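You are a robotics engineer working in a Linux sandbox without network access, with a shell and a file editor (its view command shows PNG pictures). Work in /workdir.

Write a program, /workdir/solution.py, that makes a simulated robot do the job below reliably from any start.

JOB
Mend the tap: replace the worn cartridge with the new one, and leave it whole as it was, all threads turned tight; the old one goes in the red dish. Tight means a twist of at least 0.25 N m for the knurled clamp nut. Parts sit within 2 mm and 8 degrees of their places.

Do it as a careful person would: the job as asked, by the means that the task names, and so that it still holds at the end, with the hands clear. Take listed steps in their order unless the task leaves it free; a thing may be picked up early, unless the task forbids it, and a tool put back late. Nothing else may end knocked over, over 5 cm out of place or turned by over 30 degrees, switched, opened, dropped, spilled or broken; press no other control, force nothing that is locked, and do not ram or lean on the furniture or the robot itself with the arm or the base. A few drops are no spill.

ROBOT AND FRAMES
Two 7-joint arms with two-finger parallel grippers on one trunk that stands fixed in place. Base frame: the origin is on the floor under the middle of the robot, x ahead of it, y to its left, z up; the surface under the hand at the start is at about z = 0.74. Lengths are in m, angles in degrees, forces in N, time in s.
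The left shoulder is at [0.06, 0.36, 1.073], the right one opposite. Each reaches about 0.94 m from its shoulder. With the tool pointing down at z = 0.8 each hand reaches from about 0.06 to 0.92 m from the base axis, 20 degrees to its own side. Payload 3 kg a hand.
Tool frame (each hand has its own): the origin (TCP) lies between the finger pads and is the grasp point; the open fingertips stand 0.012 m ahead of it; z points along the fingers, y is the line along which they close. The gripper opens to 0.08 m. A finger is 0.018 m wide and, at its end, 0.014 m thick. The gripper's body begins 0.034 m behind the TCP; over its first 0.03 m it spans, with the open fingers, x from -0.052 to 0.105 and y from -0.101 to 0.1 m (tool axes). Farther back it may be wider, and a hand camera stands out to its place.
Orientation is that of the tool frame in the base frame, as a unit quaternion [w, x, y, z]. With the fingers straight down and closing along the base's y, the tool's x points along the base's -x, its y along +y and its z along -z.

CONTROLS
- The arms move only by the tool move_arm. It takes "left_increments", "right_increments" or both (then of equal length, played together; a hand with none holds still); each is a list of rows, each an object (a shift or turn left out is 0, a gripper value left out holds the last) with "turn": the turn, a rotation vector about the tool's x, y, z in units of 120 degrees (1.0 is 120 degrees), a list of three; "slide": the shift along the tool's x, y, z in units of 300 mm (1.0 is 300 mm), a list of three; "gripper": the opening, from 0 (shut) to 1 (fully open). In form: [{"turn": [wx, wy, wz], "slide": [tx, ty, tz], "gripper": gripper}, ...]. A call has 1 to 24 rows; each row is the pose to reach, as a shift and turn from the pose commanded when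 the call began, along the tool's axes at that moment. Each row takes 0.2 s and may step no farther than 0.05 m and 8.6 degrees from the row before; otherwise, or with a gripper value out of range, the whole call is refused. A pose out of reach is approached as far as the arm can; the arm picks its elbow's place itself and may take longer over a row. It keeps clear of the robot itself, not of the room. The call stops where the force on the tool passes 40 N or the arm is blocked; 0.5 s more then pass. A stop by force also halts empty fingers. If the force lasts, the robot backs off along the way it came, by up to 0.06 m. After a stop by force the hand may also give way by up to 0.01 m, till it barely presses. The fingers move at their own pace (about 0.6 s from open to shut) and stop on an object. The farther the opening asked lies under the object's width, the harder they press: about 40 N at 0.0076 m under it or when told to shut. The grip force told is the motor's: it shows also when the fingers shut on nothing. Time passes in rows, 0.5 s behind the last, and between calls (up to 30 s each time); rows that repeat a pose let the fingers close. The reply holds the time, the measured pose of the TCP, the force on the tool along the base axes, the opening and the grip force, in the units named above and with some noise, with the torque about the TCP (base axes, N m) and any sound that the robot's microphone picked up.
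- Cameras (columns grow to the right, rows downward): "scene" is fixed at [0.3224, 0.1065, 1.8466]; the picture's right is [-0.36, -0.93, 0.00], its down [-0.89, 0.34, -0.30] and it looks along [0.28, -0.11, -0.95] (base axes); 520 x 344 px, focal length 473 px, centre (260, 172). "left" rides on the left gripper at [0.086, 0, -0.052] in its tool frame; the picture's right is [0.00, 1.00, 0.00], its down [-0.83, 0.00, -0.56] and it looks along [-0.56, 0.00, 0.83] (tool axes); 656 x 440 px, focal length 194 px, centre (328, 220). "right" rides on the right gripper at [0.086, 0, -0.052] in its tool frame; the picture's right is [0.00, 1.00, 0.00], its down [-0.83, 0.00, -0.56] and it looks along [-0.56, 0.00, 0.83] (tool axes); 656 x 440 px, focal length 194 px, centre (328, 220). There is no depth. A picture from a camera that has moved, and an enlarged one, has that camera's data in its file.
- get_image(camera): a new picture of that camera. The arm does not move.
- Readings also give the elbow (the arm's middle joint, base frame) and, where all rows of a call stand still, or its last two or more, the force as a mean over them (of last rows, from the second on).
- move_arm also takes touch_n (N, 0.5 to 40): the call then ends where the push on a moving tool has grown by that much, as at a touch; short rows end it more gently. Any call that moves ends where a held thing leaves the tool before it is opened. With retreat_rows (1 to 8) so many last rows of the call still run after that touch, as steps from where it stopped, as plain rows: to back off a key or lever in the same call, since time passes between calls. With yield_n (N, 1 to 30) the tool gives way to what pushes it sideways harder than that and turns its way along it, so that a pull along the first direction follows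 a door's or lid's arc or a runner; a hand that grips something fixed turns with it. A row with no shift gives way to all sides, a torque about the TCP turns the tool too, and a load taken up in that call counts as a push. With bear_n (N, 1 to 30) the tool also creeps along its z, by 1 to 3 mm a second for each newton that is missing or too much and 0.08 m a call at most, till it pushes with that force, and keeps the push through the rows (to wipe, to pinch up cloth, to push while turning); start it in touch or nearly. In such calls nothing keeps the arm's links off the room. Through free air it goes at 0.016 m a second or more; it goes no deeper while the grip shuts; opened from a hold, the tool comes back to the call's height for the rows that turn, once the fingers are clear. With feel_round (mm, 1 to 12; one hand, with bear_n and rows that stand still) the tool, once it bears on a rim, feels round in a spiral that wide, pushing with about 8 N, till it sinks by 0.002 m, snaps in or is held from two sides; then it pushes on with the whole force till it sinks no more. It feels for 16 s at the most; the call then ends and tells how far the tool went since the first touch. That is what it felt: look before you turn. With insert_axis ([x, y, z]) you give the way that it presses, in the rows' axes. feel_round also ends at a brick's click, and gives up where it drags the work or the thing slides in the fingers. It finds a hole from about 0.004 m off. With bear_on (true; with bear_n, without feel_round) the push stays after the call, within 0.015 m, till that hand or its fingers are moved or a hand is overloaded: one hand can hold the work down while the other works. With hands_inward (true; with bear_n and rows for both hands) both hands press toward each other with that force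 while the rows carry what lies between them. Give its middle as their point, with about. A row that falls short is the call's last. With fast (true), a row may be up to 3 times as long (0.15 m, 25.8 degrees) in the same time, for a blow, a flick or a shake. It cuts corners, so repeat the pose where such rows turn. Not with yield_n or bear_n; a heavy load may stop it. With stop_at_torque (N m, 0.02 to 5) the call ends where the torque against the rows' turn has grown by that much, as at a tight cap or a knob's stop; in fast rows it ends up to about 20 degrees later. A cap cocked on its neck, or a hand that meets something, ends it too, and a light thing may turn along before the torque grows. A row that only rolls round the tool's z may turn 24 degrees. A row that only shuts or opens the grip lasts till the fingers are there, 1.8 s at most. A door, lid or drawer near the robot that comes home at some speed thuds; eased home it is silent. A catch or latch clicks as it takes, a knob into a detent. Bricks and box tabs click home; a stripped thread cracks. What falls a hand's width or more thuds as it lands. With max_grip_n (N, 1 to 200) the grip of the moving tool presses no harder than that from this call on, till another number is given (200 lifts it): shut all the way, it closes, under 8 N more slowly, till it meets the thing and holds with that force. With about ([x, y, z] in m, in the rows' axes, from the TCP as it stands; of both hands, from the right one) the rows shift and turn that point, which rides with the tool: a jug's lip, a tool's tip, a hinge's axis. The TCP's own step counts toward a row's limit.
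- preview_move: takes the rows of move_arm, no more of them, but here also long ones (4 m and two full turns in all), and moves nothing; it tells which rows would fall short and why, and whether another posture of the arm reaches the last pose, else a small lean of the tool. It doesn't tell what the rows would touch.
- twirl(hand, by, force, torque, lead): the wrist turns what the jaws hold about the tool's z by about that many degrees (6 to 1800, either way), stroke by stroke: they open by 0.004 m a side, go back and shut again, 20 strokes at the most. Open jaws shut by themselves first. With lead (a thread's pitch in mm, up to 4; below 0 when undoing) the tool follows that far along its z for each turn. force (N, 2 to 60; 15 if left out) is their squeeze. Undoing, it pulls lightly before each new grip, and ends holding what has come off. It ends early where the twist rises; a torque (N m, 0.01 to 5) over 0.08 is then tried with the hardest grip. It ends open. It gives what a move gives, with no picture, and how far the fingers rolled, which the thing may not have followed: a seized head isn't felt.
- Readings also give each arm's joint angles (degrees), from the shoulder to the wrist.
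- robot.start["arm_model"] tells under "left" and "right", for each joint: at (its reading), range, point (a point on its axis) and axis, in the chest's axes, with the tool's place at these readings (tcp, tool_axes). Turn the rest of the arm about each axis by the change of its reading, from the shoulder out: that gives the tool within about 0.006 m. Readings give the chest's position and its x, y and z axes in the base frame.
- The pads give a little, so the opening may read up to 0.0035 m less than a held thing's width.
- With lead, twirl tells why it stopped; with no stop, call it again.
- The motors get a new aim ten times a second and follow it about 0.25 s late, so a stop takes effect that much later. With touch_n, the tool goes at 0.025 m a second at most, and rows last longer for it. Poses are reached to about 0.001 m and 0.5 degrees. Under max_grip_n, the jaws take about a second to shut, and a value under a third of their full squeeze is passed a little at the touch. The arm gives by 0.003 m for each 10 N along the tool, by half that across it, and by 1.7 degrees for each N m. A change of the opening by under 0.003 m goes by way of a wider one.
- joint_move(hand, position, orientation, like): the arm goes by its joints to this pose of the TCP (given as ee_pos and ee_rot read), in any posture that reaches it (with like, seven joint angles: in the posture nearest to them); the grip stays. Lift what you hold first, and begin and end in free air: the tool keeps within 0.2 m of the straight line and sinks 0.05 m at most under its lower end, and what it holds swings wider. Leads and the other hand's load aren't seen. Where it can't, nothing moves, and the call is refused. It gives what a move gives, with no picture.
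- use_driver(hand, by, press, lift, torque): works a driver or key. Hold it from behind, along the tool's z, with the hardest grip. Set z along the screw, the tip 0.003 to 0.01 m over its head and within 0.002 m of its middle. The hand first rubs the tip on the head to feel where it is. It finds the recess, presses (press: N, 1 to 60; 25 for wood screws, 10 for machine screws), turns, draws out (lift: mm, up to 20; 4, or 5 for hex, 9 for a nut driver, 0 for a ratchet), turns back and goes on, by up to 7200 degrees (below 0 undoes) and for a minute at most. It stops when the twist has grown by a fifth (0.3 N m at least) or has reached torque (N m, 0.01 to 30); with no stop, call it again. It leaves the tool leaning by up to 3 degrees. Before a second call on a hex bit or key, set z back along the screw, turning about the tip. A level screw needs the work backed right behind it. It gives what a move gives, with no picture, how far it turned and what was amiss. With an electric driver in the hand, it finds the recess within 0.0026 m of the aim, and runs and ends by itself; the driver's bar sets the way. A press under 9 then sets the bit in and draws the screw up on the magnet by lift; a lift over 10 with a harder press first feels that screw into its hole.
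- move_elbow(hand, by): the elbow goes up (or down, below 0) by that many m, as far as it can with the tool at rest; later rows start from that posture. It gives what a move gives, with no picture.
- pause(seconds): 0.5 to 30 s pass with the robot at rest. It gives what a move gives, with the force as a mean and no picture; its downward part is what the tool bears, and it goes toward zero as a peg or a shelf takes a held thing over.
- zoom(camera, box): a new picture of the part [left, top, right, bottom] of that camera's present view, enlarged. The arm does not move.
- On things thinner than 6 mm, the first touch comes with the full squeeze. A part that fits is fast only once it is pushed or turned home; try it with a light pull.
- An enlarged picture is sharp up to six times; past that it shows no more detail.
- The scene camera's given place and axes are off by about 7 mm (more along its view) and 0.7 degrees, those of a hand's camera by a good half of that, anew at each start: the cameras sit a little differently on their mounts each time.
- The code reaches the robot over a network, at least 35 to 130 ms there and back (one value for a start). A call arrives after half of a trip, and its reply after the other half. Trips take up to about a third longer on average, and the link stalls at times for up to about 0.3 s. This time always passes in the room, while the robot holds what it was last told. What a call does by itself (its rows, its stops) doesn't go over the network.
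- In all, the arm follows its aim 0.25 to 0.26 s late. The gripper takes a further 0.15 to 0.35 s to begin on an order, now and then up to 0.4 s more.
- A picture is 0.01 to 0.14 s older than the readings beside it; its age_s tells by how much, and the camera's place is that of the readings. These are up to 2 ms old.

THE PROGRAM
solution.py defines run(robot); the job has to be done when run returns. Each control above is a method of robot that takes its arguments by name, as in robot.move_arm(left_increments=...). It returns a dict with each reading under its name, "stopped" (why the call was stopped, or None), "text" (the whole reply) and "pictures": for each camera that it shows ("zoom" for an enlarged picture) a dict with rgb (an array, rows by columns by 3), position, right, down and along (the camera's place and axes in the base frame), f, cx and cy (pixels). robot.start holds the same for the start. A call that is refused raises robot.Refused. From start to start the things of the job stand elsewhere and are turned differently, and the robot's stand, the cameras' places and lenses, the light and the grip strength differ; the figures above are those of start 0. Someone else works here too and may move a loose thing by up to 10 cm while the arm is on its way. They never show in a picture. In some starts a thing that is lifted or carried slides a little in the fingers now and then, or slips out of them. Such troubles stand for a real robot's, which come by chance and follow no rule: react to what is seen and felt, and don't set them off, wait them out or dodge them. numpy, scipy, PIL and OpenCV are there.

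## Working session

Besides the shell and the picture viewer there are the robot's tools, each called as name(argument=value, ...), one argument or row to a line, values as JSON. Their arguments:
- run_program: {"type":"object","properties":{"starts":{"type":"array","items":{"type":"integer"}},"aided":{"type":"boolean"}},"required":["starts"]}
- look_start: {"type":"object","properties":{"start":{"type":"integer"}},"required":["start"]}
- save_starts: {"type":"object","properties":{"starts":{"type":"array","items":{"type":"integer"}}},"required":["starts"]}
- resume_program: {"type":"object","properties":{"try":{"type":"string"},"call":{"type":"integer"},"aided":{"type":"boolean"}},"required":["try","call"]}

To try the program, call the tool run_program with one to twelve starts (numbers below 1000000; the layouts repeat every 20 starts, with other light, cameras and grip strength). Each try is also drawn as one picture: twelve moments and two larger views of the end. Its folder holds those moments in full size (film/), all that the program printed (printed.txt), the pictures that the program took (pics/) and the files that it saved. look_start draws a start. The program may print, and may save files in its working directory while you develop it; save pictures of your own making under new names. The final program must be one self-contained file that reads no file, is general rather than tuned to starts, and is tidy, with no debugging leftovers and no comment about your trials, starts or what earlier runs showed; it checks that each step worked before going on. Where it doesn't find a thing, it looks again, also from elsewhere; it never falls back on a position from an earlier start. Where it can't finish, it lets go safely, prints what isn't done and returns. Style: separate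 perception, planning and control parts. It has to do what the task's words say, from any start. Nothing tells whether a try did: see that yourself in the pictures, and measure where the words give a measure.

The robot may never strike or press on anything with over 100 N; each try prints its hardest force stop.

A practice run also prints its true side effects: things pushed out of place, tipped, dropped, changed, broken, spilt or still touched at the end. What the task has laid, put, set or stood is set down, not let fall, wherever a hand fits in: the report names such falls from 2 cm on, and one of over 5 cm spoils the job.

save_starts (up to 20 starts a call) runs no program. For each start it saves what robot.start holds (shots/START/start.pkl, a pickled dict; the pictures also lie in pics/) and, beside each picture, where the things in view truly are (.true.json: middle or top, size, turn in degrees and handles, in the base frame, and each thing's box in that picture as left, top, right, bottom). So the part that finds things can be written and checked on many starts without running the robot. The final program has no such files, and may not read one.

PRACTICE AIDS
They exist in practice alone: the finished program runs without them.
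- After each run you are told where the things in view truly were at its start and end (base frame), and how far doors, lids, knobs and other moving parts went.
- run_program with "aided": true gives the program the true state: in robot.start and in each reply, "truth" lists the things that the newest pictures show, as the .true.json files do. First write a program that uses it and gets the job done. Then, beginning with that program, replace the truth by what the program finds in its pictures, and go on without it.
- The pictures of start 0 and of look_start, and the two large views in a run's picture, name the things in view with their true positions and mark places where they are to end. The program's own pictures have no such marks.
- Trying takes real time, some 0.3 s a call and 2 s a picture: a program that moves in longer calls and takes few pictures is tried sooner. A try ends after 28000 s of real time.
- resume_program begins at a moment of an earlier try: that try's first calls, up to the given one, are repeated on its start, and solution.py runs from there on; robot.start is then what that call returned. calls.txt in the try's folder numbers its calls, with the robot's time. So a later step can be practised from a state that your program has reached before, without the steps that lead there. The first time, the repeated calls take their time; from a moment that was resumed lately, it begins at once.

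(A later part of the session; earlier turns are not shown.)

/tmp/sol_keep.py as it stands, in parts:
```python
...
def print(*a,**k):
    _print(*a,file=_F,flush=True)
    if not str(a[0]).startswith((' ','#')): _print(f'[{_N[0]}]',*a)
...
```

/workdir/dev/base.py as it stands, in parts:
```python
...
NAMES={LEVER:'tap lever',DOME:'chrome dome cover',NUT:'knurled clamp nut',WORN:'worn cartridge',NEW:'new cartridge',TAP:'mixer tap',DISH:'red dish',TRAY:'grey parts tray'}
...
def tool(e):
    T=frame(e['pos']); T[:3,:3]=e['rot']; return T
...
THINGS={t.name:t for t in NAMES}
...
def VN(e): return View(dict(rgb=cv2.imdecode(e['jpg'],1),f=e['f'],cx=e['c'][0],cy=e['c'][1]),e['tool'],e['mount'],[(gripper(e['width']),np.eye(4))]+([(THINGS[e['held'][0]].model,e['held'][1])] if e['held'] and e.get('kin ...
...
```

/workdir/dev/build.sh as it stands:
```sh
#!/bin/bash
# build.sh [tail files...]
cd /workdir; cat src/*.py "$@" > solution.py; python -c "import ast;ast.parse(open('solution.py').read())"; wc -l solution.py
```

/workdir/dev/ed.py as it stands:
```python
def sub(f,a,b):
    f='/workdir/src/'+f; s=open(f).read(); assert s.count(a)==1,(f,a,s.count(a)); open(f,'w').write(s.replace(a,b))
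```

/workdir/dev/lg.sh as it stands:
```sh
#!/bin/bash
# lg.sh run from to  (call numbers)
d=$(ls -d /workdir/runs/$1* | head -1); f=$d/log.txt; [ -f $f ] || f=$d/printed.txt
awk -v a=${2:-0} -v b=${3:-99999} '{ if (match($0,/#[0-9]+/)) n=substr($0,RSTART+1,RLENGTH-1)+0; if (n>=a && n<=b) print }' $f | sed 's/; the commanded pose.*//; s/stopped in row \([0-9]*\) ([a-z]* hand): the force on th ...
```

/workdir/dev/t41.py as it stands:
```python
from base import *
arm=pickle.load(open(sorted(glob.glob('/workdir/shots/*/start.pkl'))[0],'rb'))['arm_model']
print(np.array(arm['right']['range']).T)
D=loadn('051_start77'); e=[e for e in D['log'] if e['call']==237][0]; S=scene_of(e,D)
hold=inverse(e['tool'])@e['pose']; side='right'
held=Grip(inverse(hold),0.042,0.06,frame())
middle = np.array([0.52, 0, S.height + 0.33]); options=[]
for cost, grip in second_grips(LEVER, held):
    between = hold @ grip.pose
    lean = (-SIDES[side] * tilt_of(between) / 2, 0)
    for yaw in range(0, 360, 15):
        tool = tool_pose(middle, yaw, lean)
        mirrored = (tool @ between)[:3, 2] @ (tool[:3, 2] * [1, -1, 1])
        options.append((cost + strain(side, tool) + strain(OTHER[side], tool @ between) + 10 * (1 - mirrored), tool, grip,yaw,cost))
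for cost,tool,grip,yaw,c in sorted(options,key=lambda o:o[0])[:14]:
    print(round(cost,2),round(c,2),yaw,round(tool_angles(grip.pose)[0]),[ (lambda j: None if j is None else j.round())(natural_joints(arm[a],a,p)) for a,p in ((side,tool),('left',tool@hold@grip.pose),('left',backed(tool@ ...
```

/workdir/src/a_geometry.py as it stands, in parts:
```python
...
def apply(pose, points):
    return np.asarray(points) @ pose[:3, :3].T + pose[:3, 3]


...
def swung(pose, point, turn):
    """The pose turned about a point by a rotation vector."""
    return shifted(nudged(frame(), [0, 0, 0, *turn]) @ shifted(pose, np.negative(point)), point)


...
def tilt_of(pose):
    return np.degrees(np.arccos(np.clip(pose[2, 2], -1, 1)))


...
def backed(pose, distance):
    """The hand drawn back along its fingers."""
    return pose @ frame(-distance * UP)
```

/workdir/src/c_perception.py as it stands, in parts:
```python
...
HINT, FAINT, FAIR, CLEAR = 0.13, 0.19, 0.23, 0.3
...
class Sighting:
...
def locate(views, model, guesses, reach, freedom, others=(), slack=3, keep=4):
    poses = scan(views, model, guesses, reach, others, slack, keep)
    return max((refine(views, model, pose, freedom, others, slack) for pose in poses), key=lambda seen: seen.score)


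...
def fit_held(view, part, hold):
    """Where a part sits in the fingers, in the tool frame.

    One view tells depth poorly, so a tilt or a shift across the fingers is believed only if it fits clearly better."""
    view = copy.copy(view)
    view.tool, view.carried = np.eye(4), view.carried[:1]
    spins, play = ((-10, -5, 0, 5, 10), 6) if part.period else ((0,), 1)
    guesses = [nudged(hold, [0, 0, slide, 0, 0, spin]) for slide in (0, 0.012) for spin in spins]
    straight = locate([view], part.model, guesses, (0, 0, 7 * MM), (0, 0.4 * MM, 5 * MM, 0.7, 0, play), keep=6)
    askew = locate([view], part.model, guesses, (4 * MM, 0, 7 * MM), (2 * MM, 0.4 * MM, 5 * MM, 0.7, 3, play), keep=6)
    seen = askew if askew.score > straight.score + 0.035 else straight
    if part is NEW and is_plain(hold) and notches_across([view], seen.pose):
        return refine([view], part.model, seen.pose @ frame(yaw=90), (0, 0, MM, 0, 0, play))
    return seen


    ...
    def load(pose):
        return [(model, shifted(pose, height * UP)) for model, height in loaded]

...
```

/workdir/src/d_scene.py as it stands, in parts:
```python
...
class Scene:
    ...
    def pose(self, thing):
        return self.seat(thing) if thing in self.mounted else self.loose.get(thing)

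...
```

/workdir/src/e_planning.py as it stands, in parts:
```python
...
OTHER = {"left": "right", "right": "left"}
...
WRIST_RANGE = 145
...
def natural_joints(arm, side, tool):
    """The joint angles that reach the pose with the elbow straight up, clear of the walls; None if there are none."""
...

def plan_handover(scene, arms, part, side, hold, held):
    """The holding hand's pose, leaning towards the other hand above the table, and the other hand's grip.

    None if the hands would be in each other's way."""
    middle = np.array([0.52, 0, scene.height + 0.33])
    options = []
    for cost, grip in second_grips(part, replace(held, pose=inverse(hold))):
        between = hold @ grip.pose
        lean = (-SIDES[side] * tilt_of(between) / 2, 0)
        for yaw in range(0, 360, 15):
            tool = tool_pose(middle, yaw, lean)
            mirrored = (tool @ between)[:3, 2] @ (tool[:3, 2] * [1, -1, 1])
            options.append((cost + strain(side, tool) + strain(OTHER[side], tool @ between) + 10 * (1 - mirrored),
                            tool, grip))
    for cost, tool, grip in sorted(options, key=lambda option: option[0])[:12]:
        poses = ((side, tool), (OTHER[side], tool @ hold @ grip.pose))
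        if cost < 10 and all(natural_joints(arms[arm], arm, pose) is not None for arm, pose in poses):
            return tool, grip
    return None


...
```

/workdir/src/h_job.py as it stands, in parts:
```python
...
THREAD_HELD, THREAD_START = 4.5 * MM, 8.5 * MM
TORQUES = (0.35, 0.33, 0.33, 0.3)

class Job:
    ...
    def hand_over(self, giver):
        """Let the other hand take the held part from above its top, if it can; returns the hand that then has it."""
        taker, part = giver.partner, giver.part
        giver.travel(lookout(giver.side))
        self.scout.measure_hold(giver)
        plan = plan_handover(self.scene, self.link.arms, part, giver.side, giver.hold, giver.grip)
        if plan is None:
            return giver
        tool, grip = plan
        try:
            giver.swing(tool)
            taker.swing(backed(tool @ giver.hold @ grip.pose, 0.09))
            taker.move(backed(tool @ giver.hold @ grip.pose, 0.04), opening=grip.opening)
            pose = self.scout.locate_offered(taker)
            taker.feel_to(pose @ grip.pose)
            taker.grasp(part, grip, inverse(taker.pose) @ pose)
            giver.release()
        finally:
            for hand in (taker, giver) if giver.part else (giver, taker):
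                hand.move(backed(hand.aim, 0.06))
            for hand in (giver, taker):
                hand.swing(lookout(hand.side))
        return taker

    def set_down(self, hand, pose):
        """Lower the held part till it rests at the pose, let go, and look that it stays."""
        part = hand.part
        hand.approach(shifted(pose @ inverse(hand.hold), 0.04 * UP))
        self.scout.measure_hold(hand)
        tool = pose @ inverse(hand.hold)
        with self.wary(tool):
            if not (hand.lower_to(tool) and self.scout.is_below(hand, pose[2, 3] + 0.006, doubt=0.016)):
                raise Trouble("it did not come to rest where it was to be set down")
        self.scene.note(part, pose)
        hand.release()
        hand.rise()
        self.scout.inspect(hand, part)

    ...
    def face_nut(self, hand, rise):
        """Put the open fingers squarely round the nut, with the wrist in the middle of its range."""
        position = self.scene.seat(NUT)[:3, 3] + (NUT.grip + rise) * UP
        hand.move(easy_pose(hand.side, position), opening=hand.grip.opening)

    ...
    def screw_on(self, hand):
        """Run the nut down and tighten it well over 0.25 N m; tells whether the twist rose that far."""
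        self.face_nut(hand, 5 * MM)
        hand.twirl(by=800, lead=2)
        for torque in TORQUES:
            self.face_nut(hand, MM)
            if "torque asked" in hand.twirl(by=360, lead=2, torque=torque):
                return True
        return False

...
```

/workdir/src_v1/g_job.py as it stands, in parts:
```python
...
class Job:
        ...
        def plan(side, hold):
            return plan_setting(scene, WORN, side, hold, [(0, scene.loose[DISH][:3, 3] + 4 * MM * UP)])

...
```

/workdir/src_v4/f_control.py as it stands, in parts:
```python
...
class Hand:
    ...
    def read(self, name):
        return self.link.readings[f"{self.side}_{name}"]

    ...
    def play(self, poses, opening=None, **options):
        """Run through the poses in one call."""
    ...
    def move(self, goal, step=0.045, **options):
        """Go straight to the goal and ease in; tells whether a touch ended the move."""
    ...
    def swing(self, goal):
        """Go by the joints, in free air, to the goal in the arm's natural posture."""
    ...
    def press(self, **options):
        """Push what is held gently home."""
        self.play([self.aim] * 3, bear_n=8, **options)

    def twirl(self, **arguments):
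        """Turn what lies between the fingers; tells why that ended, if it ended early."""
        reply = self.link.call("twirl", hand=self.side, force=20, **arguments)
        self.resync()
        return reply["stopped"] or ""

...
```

```bash
cd /workdir; cat dev/show.py | head -20; dev/lg.sh 051_start81 196 217 200; cd dev; python show.py 051_start81 217 230 235 263 281 309
```

```text
from base import *
# show.py run call call ... [-raw]
D=loadn(sys.argv[1]); ims=[];lab=[]; raw='-raw' in sys.argv
calls=[]
for a in sys.argv[2:]:
    if a[0]=='-': continue
    calls+=range(int(a.split('-')[0]),int(a.split('-')[-1])+1)
for e in D['log']:
    if e['call'] in calls:
        v=VN(e); S=scene_of(e)
        ims.append(draw(v,[(THINGS[e['thing']].model,e['pose'],S.others(THINGS[e['thing']]) if e['kind']!='fit_held' else [])]) if 'kind' in e and not raw else v.rgb); lab.append(f"{e['call']} {e.get('kind','')} {e.get('thing','')} {e.get('score',0):.2f}")
n=len(ims); sheet(ims,lab,cols=2 if n<=4 else 3 if n<=9 else 4,scale=1 if n<=6 else .85 if n<=9 else .7)
 #196 fit_again1 lever s=0.39 p=[ 0.6001 -0.5096 0.7398] yaw=-160.4 err [ 0. -0. -1.2] tyaw -160.0
 #198 fit_again1 lever s=0.43 p=[ 0.6008 -0.5097 0.7398] yaw=-160.4 err [ 0.7 -0.1 -1.2] tyaw -160.0
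 #200 t=562 r play ['touch_n'] p=[0.6014, -0.5091, 0.757] F=[-1.2, -0.2, 0.7] Tz=0.0 w=0.0715 g=0.0 
 #201 t=563 r set_fingers [] p=[0.6014, -0.5091, 0.757] F=[-0.5, 0.3, 0.1] Tz=0.02 w=0.0417 g=32.1 
 #202 t=566 r play ['touch_n'] p=[0.601, -0.5096, 0.7766] F=[0.1, 0.3, -1.0] Tz=-0.03 w=0.0417 g=32.5 
#203 t=568 seat [] ['right']
 #205 t=574 r joint_move ['hand', 'position', 'orientation', 'like'] p=[0.516, -0.1202, 0.9648] F=[0.0, -0.6, -1.6] Tz=-0.01 w=0.0417 g=32.8 [21.4, 2.7, 6.3, 132.4, -0.5, 44.9, -102.5]
 #206 fit_again1 tap s=0.19 p=[ 0.5152 -0.1206 0.7398] yaw=-49.1 err [-0.1 -0. 0.3] tyaw -49.0
 #213 fit_again3 tap s=0.33 p=[ 0.5154 -0.1206 0.7398] yaw=-48.9 err [0.2 0. 0.3] tyaw -49.0
 #217 fit_held1 lever s=0.18 p=[ 0.5155 -0.1212 0.9018] yaw=-49.5 tilt=0.3 change [ 0. -0.1 3.2] [0.4 0. 0.6] hold [ 0.8 -0.1 20.4] err [-0.4 -0.2 1.7] tyaw -49.0 ttilt 8
#217 t=602 seat [] ['right']
```

View /workdir/pics/m.png

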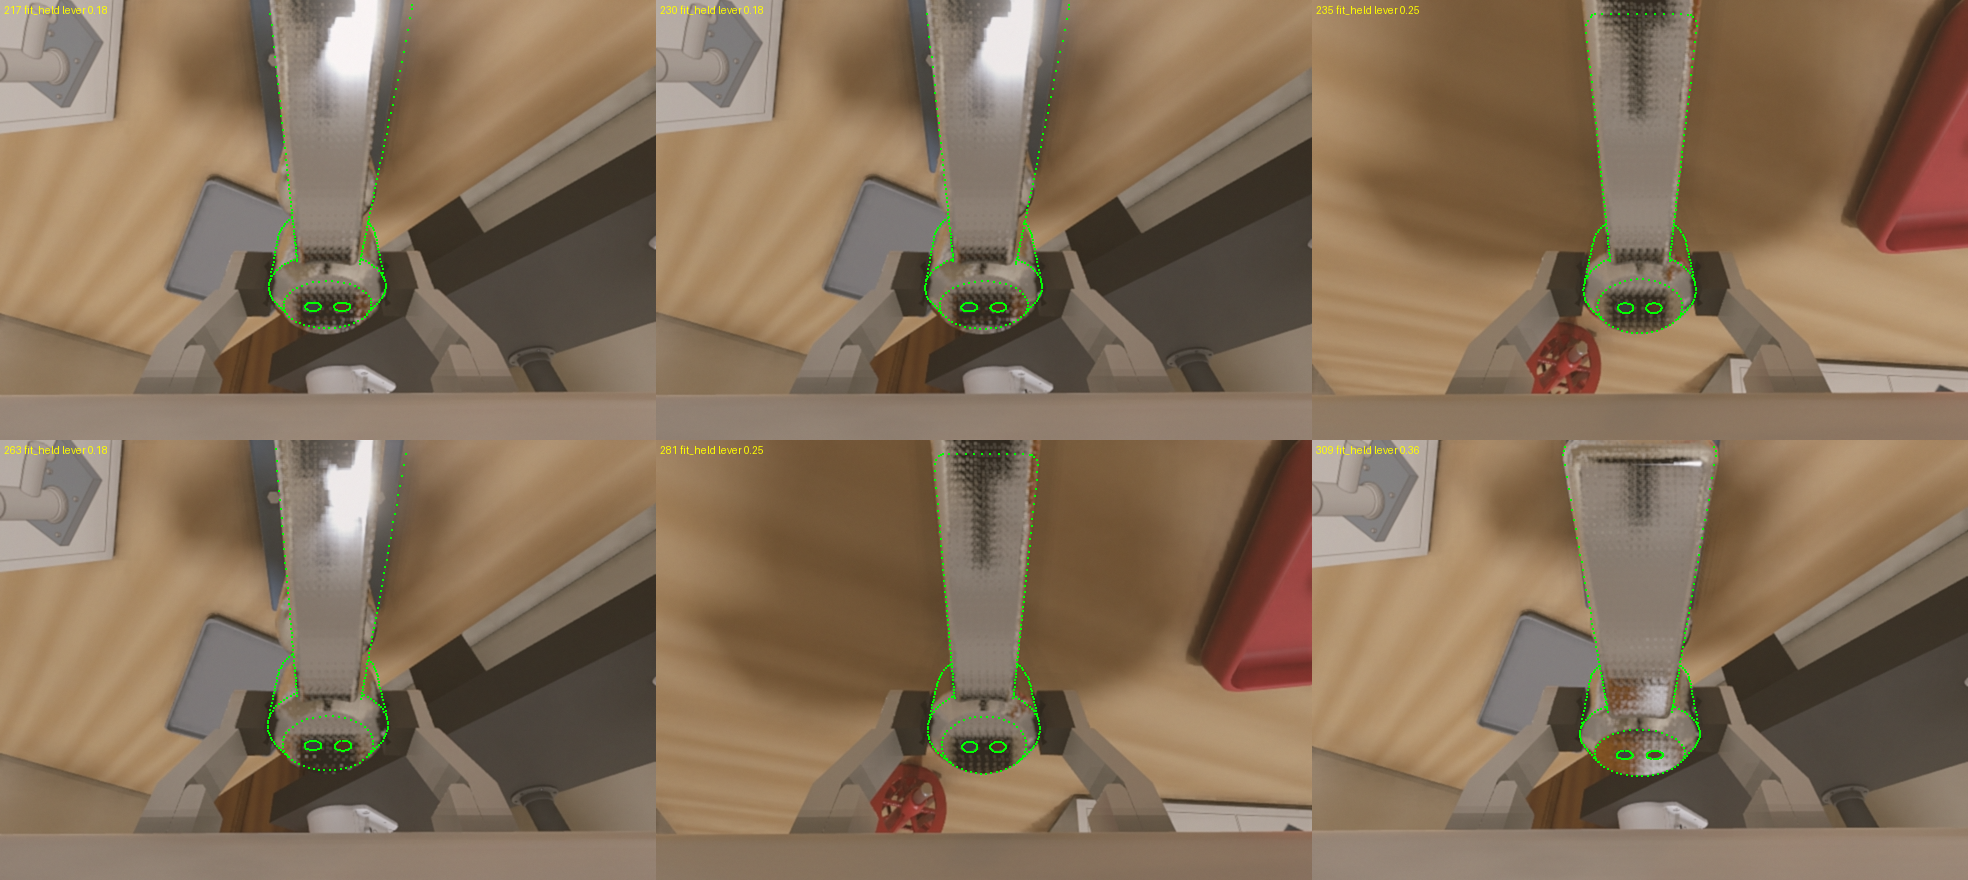

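```bash
cd /workdir; python - <<'E'
import sys; sys.path.insert(0,'dev')
from ed import sub
sub('c_perception.py','''    askew = locate([view], part.model, guesses, (4 * MM, 0, 7 * MM), (2 * MM, 0.4 * MM, 5 * MM, 0.7, 3, play), keep=6)
    seen = askew if askew.score > straight.score + 0.035 else straight
''','''    reach, freedom = (4 * MM, 0, 7 * MM), (2 * MM, 0.4 * MM, 5 * MM, 0.7, 3, play)
    askew = [locate([view], part.model, [swung(guess, (0, 0, 0), (0, droop, 0)) for guess in guesses], reach, freedom)
             for droop in ((0,) if straight.score > CLEAR else (-16, -8, 0, 8, 16))]
    seen = max(straight, *askew, key=lambda seen: seen.score + 0.035 * (seen is straight))
''')
E
cd dev; cat > t42.py <<'E'
from base import *
R=[]
for d in sorted(glob.glob('/workdir/runs/0[45]*')):
    if not os.path.exists(d+'/log.pkl'): continue
    D=pickle.load(open(d+'/log.pkl','rb'))
    for i,e in enumerate(D['log']):
        if e.get('kind')=='fit_held' and NAMES[THINGS[e['thing']]] in e['truth'] and tilt_of(e['pose'])<20:
            th=THINGS[e['thing']]; T=e['truth'][NAMES[th]]
            if not (e['score']<0.32 or T['tilt']>2) or np.linalg.norm(apply(e['pose'],th.model.middle)-T['centre'])>0.02: continue
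            v=VN(e); t0=time.time(); s=fit_held(v,th,e['held'][1]); p=v.tool@s.pose
            f=lambda p:((apply(p,th.model.middle)-T['centre'])*1000).round(1)
            if T['tilt']>2 or abs(s.score-e['score'])>0.005: print(d[-11:],e['call'],th.name[:5],'true tilt',T['tilt'],'| old %.2f'%e['score'],round(tilt_of(e['pose'])),f(e['pose']),'| new %.2f'%s.score,round(tilt_of(p)),f(p),(s.pose[:3,3]*1000).round(1),'%.1fs'%(time.time()-t0))
            R.append(1)
print(len(R))
E
python t42.py
```

```text
040_start54 320 lever true tilt 6 | old 0.33 5 [-1.  -2.9 -0.5] | new 0.33 5 [-0.4 -3.3 -1.1] [-2.3  0.  19.1] 1.1s
040_start58 242 lever true tilt 9 | old 0.14 0 [ 0.5 -0.  -7.2] | new 0.29 9 [-0.4  1.1 -1.8] [-4.4  0.2 19.6] 1.0s
040_start58 257 lever true tilt 9 | old 0.17 1 [-2.7  4.5 -3.7] | new 0.29 9 [-0.7  1.5 -2. ] [-4.4  0.2 19.7] 1.0s
040_start58 261 lever true tilt 9 | old 0.33 10 [ 0.6  1.7 -2.3] | new 0.33 10 [ 0.6  1.7 -2.3] [-4.6 -0.2 20. ] 1.0s
040_start60 213 lever true tilt 12 | old 0.24 4 [-1.  -0.5  2.3] | new 0.35 12 [ 0.1  0.7 -2. ] [-3.8  0.3 19.7] 1.1s
040_start60 215 lever true tilt 8 | old 0.23 0 [-1.  -0.5  2.3] | new 0.35 7 [-0.3  0.  -1.4] [-3.1  0.3 19.5] 1.0s
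042_start47 41 lever true tilt 3 | old 0.34 1 [ 1.1  2.6 -0.2] | new 0.34 1 [ 1.1  2.6 -0.2] [-2.8 -0.1 18.1] 1.0s
043_start61 61 lever true tilt 8 | old 0.32 8 [ 1.4  0.  -1.9] | new 0.32 8 [ 1.4  0.  -2.1] [-3.6  0.1 19.9] 1.0s
043_start63 213 lever true tilt 4 | old 0.36 3 [-0.3  0.3  0.2] | new 0.36 3 [-0.3  0.3  0.2] [-0.2  0.2 17.2] 1.0s
043_start65 280 lever true tilt 7 | old 0.31 6 [-1.2  0.2 -1.4] | new 0.31 6 [-1.2  0.2 -1.4] [-2.6  0.2 19.5] 1.0s
051_start78 210 lever true tilt 4 | old 0.30 2 [-1.8  2.9 -1.2] | new 0.37 5 [-1.3  2.1 -2.3] [-3.6  0.1 19.1] 1.0s
051_start81 217 lever true tilt 8 | old 0.18 0 [-0.4 -0.2  1.7] | new 0.31 8 [-0.6  0.5 -2.1] [-1.9  0.1 19.4] 1.0s
051_start81 230 lever true tilt 7 | old 0.18 1 [-0.9  0.8  2.2] | new 0.30 8 [-1.1  1.6 -1.8] [-2.   0.1 19.4] 1.0s
051_start81 235 lever true tilt 7 | old 0.25 6 [ 5.2  1.6 -2.2] | new 0.30 7 [ 2.1  0.4 -1.5] [-2.5  0.2 20. ] 1.0s
051_start81 263 lever true tilt 10 | old 0.18 3 [ 1.  -2.3  3.9] | new 0.28 10 [-0.4  0.2 -0.4] [-2.1  0.  19.2] 1.0s
051_start81 276 lever true tilt 10 | old 0.18 3 [ 0.1 -1.1  2.6] | new 0.28 10 [ 0.1 -0.2 -0.7] [-2.  -0.1 19.1] 0.9s
051_start81 281 lever true tilt 10 | old 0.25 8 [ 4.7  1.3 -3.2] | new 0.31 10 [ 0.7 -0.2 -2.2] [-2.8 -0.1 19.7] 0.9s
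62
```

```bash
cd /workdir; python - <<'E'
import sys; sys.path.insert(0,'dev')
from ed import sub
sub('c_perception.py','''             for droop in ((0,) if straight.score > CLEAR else (-16, -8, 0, 8, 16))]''','''             for droop in (-16, -8, 0, 8, 16)]''')
sub('h_job.py','TORQUES = (0.35, 0.33, 0.33, 0.3)','TORQUES = (0.34, 0.33, 0.31, 0.3)')
sub('h_job.py','''        self.face_nut(hand, 5 * MM)
        hand.twirl(by=800''','''        hand.move(backed(hand.aim, 0.008))
        self.face_nut(hand, 5 * MM)
        hand.twirl(by=800''')
sub('f_control.py','''        """Push what is held gently home."""
        self.play([self.aim] * 3, bear_n=8, **options)
''','''        """Push what is held gently home. That leaves the pose commanded some mm past the one that is read."""
        self.play([self.aim] * 3, bear_n=8, **options)
        self.doubt = 100.0
''')
sub('h_job.py','''        plan = plan_handover(self.scene, self.link.arms, part, giver.side, giver.hold, giver.grip)
        if plan is None:
            return giver
        tool, grip = plan
        try:
            giver.swing(tool)
            taker.swing(backed(tool @ giver.hold @ grip.pose, 0.09))
            taker.move(backed(tool @ giver.hold @ grip.pose, 0.04), opening=grip.opening)
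''','''        try:
            grip = self.hold_out(giver)
            if grip is None:
                return giver
            taker.move(backed(giver.pose @ giver.hold @ grip.pose, 0.04), opening=grip.opening)
''')
sub('h_job.py','''    def set_down(self, hand, pose):''','''    def hold_out(self, giver):
        """Bring the hands together in the first way that the arms can go; returns the other hand's grip, if any."""
        for tool, grip in plan_handovers(self.scene, self.link.arms, giver.part, giver.side, giver.hold, giver.grip):
            with contextlib.suppress(Refusal):
                giver.swing(tool)
                giver.partner.swing(backed(tool @ giver.hold @ grip.pose, 0.09))
                return grip
        return None

    def set_down(self, hand, pose):''')
sub('e_planning.py','''def plan_handover(scene, arms, part, side, hold, held):
    """The holding hand's pose, leaning towards the other hand above the table, and the other hand's grip.

    None if the hands would be in each other's way."""
    middle = np.array([0.52, 0, scene.height + 0.33])
    options = []
''','''def plan_handovers(scene, arms, part, side, hold, held):
    """Poses for the holding hand, leaning towards the other hand above the table, each with the other hand's grip.

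    Those that twist the wrists least come first. There are none if the hands would be in each other's way."""
    middle = np.array([0.52, 0, scene.height + 0.33])
    options, plans = [], []
''')
sub('e_planning.py','''    for cost, tool, grip in sorted(options, key=lambda option: option[0])[:12]:
        poses = ((side, tool), (OTHER[side], tool @ hold @ grip.pose))
        if cost < 10 and all(natural_joints(arms[arm], arm, pose) is not None for arm, pose in poses):
            return tool, grip
    return None
''','''    for cost, tool, grip in sorted(options, key=lambda option: option[0])[:30]:
        poses = ((side, tool), (OTHER[side], tool @ hold @ grip.pose))
        postures = [natural_joints(arms[arm], arm, pose) for arm, pose in poses]
        if cost < 10 and all(joints is not None for joints in postures):
            plans.append((cost + sum(((joints[6] + 45) / WRIST_RANGE) ** 4 for joints in postures), tool, grip))
    return [(tool, grip) for _, tool, grip in sorted(plans, key=lambda plan: plan[0])]
''')
E
sed -n '/def hand_over/,/def set_down/p' src/h_job.py; cd dev; cat >> t41.py <<'E'
t0=time.time(); P=plan_handovers(S,arm,LEVER,side,hold,held); print(time.time()-t0,len(P))
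for tool,grip in P[:8]: print([natural_joints(arm[a],a,p).round() for a,p in ((side,tool),('left',tool@hold@grip.pose))])
E
python t41.py | tail -9; sed -i "s/if not (e\['score'\]<0.32 or T\['tilt'\]>2) or /if /" t42.py; python t42.py | grep -v " lever true tilt [3-9]\| lever true tilt 1[0-9]"
```

```text
    def hand_over(self, giver):
        """Let the other hand take the held part from above its top, if it can; returns the hand that then has it."""
        taker, part = giver.partner, giver.part
        giver.travel(lookout(giver.side))
        self.scout.measure_hold(giver)
        try:
            grip = self.hold_out(giver)
            if grip is None:
                return giver
            taker.move(backed(giver.pose @ giver.hold @ grip.pose, 0.04), opening=grip.opening)
            pose = self.scout.locate_offered(taker)
            taker.feel_to(pose @ grip.pose)
            taker.grasp(part, grip, inverse(taker.pose) @ pose)
            giver.release()
        finally:
            for hand in (taker, giver) if giver.part else (giver, taker):
                hand.move(backed(hand.aim, 0.06))
            for hand in (giver, taker):
                hand.swing(lookout(hand.side))
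        return taker

    def hold_out(self, giver):
        """Bring the hands together in the first way that the arms can go; returns the other hand's grip, if any."""
        for tool, grip in plan_handovers(self.scene, self.link.arms, giver.part, giver.side, giver.hold, giver.grip):
            with contextlib.suppress(Refusal):
                giver.swing(tool)
                giver.partner.swing(backed(tool @ giver.hold @ grip.pose, 0.09))
                return grip
        return None

    def set_down(self, hand, pose):
1.9737799167633057 22
[array([ 21.,   6.,   0., 132., 104.,  74., -50.]), array([  18.,    8.,    0.,  136.,  112.,   82., -127.])]
[array([ 21.,   6.,   0., 132., 104.,  74., -35.]), array([  19.,    7.,    0.,  136.,  112.,   81., -111.])]
[array([ 21.,   6.,   0., 132., 104.,  74., -65.]), array([  18.,    8.,    0.,  135.,  111.,   84., -141.])]
[array([ 21.,   6.,   0., 132., 104.,  74., -50.]), array([  18.,    8.,    0.,  136.,  112.,   82., -142.])]
[array([  21.,    6.,    0.,  132.,  104.,   74., -140.]), array([ 16.,  10.,   0., 131., 104.,  87., -49.])]
[array([ 21.,   6.,   0., 132., 104.,  74., -80.]), array([  17.,    9.,    0.,  134.,  110.,   85., -156.])]
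[array([  21.,    6.,    0.,  132.,  104.,   74., -155.]), array([ 16.,  10.,   0., 131., 102.,  87., -63.])]
[array([  21.,    6.,    0.,  132.,  104.,   74., -155.]), array([ 16.,  10.,   0., 131., 102.,  87., -48.])]
043_start66 116 clamp true tilt 1 | old 0.49 1 [-0.1  0.1 -0.3] | new 0.49 1 [-0.1  0.2 -0.3] [-0.5  0.2 16.5] 0.7s
329
```

```bash
cd /workdir; head -c 300 solution.py; echo; ls runs | tail -3; diff <(cat src_v4/*.py) <(cat src/*.py) | grep -c '^[<>]'; awk 'length>120' src/*.py
```

```text
def run(robot):
    def show(n,r):
        t=r['text']; print(n,r['left_ee_pos'],r['left_wrist_force'],r['left_gripper_width'],t[t.find('chest axes'):][62:])
    show('start',robot.start)
    show('press',robot.move_arm(left_increments=[{}]*3,bear_n=8))
    show('pause',robot.pause(seconds=1))
    s
051_start83
051_start84
052_start76
131
```

```bash
cd /workdir/dev; python mkresume.py 051_start77 213 "fit the lever" lever; cd ..; dev/build.sh dev/tail.py dev/resume.py
```

```text
207 ['tray', 'worn cartridge', 'red dish', 'tap', 'lever'] ['new cartridge', 'clamp nut', 'dome cover'] 130164
1889 solution.py
```

resume_program(
  try="051_start77",
  call=213,
  aided=true,
)

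```text
start 77: the program ran to its end; ended at 745 s after 57 calls; force stops 0; side effects: none; picture: runs/053_start77/film.png
truly, at the start (base frame, m): mixer tap middle [0.643, -0.102, 0.798], turned -87.0 degrees; new cartridge middle [0.67, 0.119, 0.78], turned 112.0 degrees; chrome dome cover middle [0.642, -0.074, 0.859], turned -87.0 degrees; tap lever middle [0.643, -0.108, 0.892], turned -87.0 degrees; mixer scrap top [0.632, -0.315, 0.744], turned -114.0 degrees; grey parts tray middle [0.691, 0.182, 0.746], turned -106.0 degrees; red dish middle [0.632, -0.315, 0.751], turned -114.0 degrees
truly, at the end (base frame, m): mixer tap middle [0.643, -0.101, 0.798], turned -87.0 degrees; new cartridge middle [0.641, -0.074, 0.856], turned 93.0 degrees; chrome dome cover middle [0.642, -0.073, 0.859], turned -85.0 degrees; tap lever middle [0.643, -0.108, 0.892], turned -88.0 degrees; worn cartridge middle [0.633, -0.315, 0.78], turned -140.0 degrees; mixer scrap top [0.632, -0.315, 0.744], turned -114.0 degrees
[55] The tap is mended.
```

```bash
cd /workdir; dev/lg.sh 053_start77 18 60 170 | grep -v "fit_around"; cat dev/probe.py
```

```text
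 #18 t=666 r play ['touch_n'] p=[0.7245, -0.5463, 0.7666] F=[0.3, -0.1, -0.6] Tz=-0.01 w=0.06 g=0.1 
 #19 t=668 r set_fingers [] p=[0.7246, -0.5464, 0.7669] F=[-0.1, -0.7, -0.1] Tz=0.0 w=0.0424 g=31.3 
 #20 t=670 r play ['touch_n'] p=[0.7245, -0.5463, 0.7866] F=[-0.2, -0.5, -1.6] Tz=-0.01 w=0.0424 g=30.8 
#21 t=672 hand_over [] ['right']
 #23 t=677 r joint_move ['hand', 'position', 'orientation', 'like'] p=[0.5198, -0.2494, 1.1493] F=[0.8, -1.1, -1.6] Tz=-0.02 w=0.0424 g=30.8 [12.9, -15.7, 0.6, 124.1, 0.4
 #24 fit_held1 lever s=0.31 p=[ 0.5244 -0.2496 1.144 ] yaw=-107.3 tilt=174.2 change [-4.5 -0.2 4.5] [-0.1 -4.2 2.1] hold [-4.6 -0.3 5.3] err [ 5. -0.6 -4.3] tyaw -105.0 t
 #25 t=684 r joint_move ['hand', 'position', 'orientation', 'like'] p=[0.5203, 0.0001, 1.0703] F=[-0.6, -0.3, -1.1] Tz=-0.01 w=0.0416 g=28.8 [21.4, 5.9, -0.1, 132.1, 103.
 #26 t=687 l joint_move ['hand', 'position', 'orientation', 'like'] p=[0.531, 0.1125, 1.0726] F=[0.9, -0.2, 1.0] Tz=0.02 w=0.0732 g=0.1 [8.5, 7.7, -4.0, 131.8, 89.9, 91.7
 #29 t=692 l play ['touch_n'] p=[0.5225, 0.0231, 1.0748] F=[-0.7, 1.2, -0.4] Tz=-0.01 w=0.072 g=0.1 
 #30 t=693 l set_fingers [] p=[0.5217, 0.0233, 1.0716] F=[-2.7, 1.0, -3.1] Tz=-0.03 w=0.0417 g=27.5 
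 #31 t=696 r set_fingers [] p=[0.5225, -0.001, 1.0773] F=[-0.8, -0.3, -0.2] Tz=0.02 w=0.0598 g=0.1 
 #34 t=704 r joint_move ['hand', 'position', 'orientation', 'like'] p=[0.5198, -0.2499, 1.15] F=[-0.1, 0.5, 0.2] Tz=0.03 w=0.0598 g=0.0 [10.3, -15.7, 2.8, 124.0, 1.0, 71.
 #35 t=707 l joint_move ['hand', 'position', 'orientation', 'like'] p=[0.5205, 0.2497, 1.1502] F=[1.0, 1.0, -1.0] Tz=0.0 w=0.0417 g=27.7 [12.4, -15.6, 1.0, 123.9, 0.2, 71
#35 t=707 seat [] ['left']
 #38 fit_again1 tap s=0.44 p=[ 0.6416 -0.0737 0.7401] yaw=-87.4 err [-0.2 0.3 0.6] tyaw -87.0
 #40 fit_held1 lever s=0.34 p=[ 0.6412 -0.078 0.8989] yaw=-85.1 tilt=5.1 change [-4.8 -0.1 6.6] [ 1.1 -4.8 -2.2] hold [-4.7 -0.1 24.2] err [ 0.3 -2.3 -0.3] tyaw -85.0 tti
 #42 fit_held1 lever s=0.33 p=[ 0.6409 -0.0733 0.906 ] yaw=-87.5 tilt=0.4 change [ 0. -0.2 0. ] [ 0.4 0. -0. ] hold [-4.7 -0.4 24.2] err [ 0.5 -2.3 -0.8] tyaw -87.0 ttilt
 #43 t=722 l play ['touch_n'] p=[0.6411, -0.0723, 0.9154] F=[-0.2, -0.9, -0.2] Tz=0.0 w=0.0417 g=27.3 TOUCH8
 #44 fit_held1 lever s=0.34 p=[ 0.6411 -0.075 0.8909] yaw=-87.5 tilt=0.6 change [ 0. -0.1 0.1] [0.2 0. 0.1] hold [-4.7 -0.5 24.2] err [-0.3 -2. -0.9] tyaw -88.0 ttilt 1
 #45 t=727 l play ['bear_n', 'feel_round'] p=[0.6413, -0.0734, 0.8983] F=[-0.7, -0.5, 0.3] Tz=0.01 w=0.0417 g=27.5 snap stopped in row 3 (left hand): it sank and bears ag
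 #46 t=728 l play ['bear_n'] p=[0.6413, -0.0734, 0.8983] F=[-1.7, 1.6, 7.2] Tz=0.01 w=0.0417 g=27.5 
 #47 t=730 l set_fingers [] p=[0.6413, -0.0734, 0.8982] F=[-0.5, -0.6, 0.4] Tz=0.0 w=0.0716 g=0.1 
 #48 fit_on_tap1 lever s=0.35 p=[ 0.6415 -0.0745 0.8746] yaw=-87.8 tilt=0.1 gap [-0.1 -0.8 0.5] err [-0.2 -0.5 -0.5] tyaw -88.0
 #53 fit_again1 red dish s=0.53 p=[ 0.6323 -0.3156 0.7401] yaw=66.2 err [ 0.3 -0.6 -0.1] tyaw -114.0
 #54 fit_again1 worn cartridge s=0.40 p=[ 0.6328 -0.3155 0.7441] yaw=-139.7 err [-0.2 -0.5 0.4] tyaw -140.0
#54 t=741 withdraw [] []
The tap is mended.


# ---- dev: injected drops   step -> (low, high, tilt sigma, min tilt)
_SCEN={'put the worn':(0.02,0.04,5,0),'fit the new':(0.03,0.06,5,42)}
_RNG=[None]; _ARM=[None]
_attempt=attempt
def attempt(name,step,count):
    if _RNG[0] is None: _RNG[0]=np.random.default_rng(int(abs(_J[0].link.readings['left_ee_pos'][0]*1e4+_J[0].link.readings['right_ee_pos'][1]*1e7)))
    _ARM[0]=next((v for k,v in _SCEN.items() if name.startswith(k)),None)
    return _attempt(name,step,3)
def _drop(h):
    h.play([shifted(h.aim,[.002*k,0,.01*k]) for k in (1,2,3,3)],opening=min(.08,h.grip.width+0.008))
    h.check_hold({'stopped':'left the tool'})
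_rise=Hand.rise
def _r(self):
    if self.part and _ARM[0]:
        lo,hi,sig,mn=_ARM[0]; _ARM[0]=None; R=_RNG[0]; z=R.uniform(lo,hi)
        t=np.r_[R.normal(0,sig,2),0]+mn*self.aim[:3,1]*R.choice([-1,1])
        self.move(shifted(self.aim,z*UP)); self.move(nudged(self.aim,[0,0,0,*t]))
        print(f'INJECT drop {self.part.name} {z:.3f} tilt {t.round()} at {self.pose[:3,3]}'); _drop(self)
    _rise(self)
Hand.rise=_r
```

```bash
cd /workdir && ls && ls dev src && cat dev/build.sh && ls tries 2>/dev/null | tail -5
```

```text
dev
pics
runs
shots
solution.py
src
src_v1
src_v2
src_v3
src_v4
start0
dev:
aided.py
aided_solution.py
base.py
build.sh
cal.pkl
clean_048.py
ctl.py
dims.pkl
ed.py
leaf.py
lg.sh
logs.py
map.py
mk.sh
mkresume.py
mont.py
p1.py
p2.py
path.py
pm.py
probe.py
resume.py
show.py
slips.py
sum.py
t1.py
t10.py
t11.py
t12.py
t13.py
t14.py
t15.py
t16.py
t17.py
t18.py
t19.py
t2.py
t20.py
t21.py
t22.py
t23.py
t24.py
t25.py
t26.py
t27.py
t28.py
t29.py
t3.py
t30.py
t31.py
t32.py
t33.py
t34.py
t35.py
t36.py
t37.py
t38.py
t39.py
t4.py
t40.py
t41.py
t42.py
t5.py
t6.py
t7.py
t8.py
t9.py
tail.py
xlib.py
zm.py

src:
a_geometry.py
b_models.py
c_perception.py
d_scene.py
e_planning.py
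f_control.py
g_scout.py
h_job.py
#!/bin/bash
# build.sh [tail files...]
cd /workdir; cat src/*.py "$@" > solution.py; python -c "import ast;ast.parse(open('solution.py').read())"; wc -l solution.py
```

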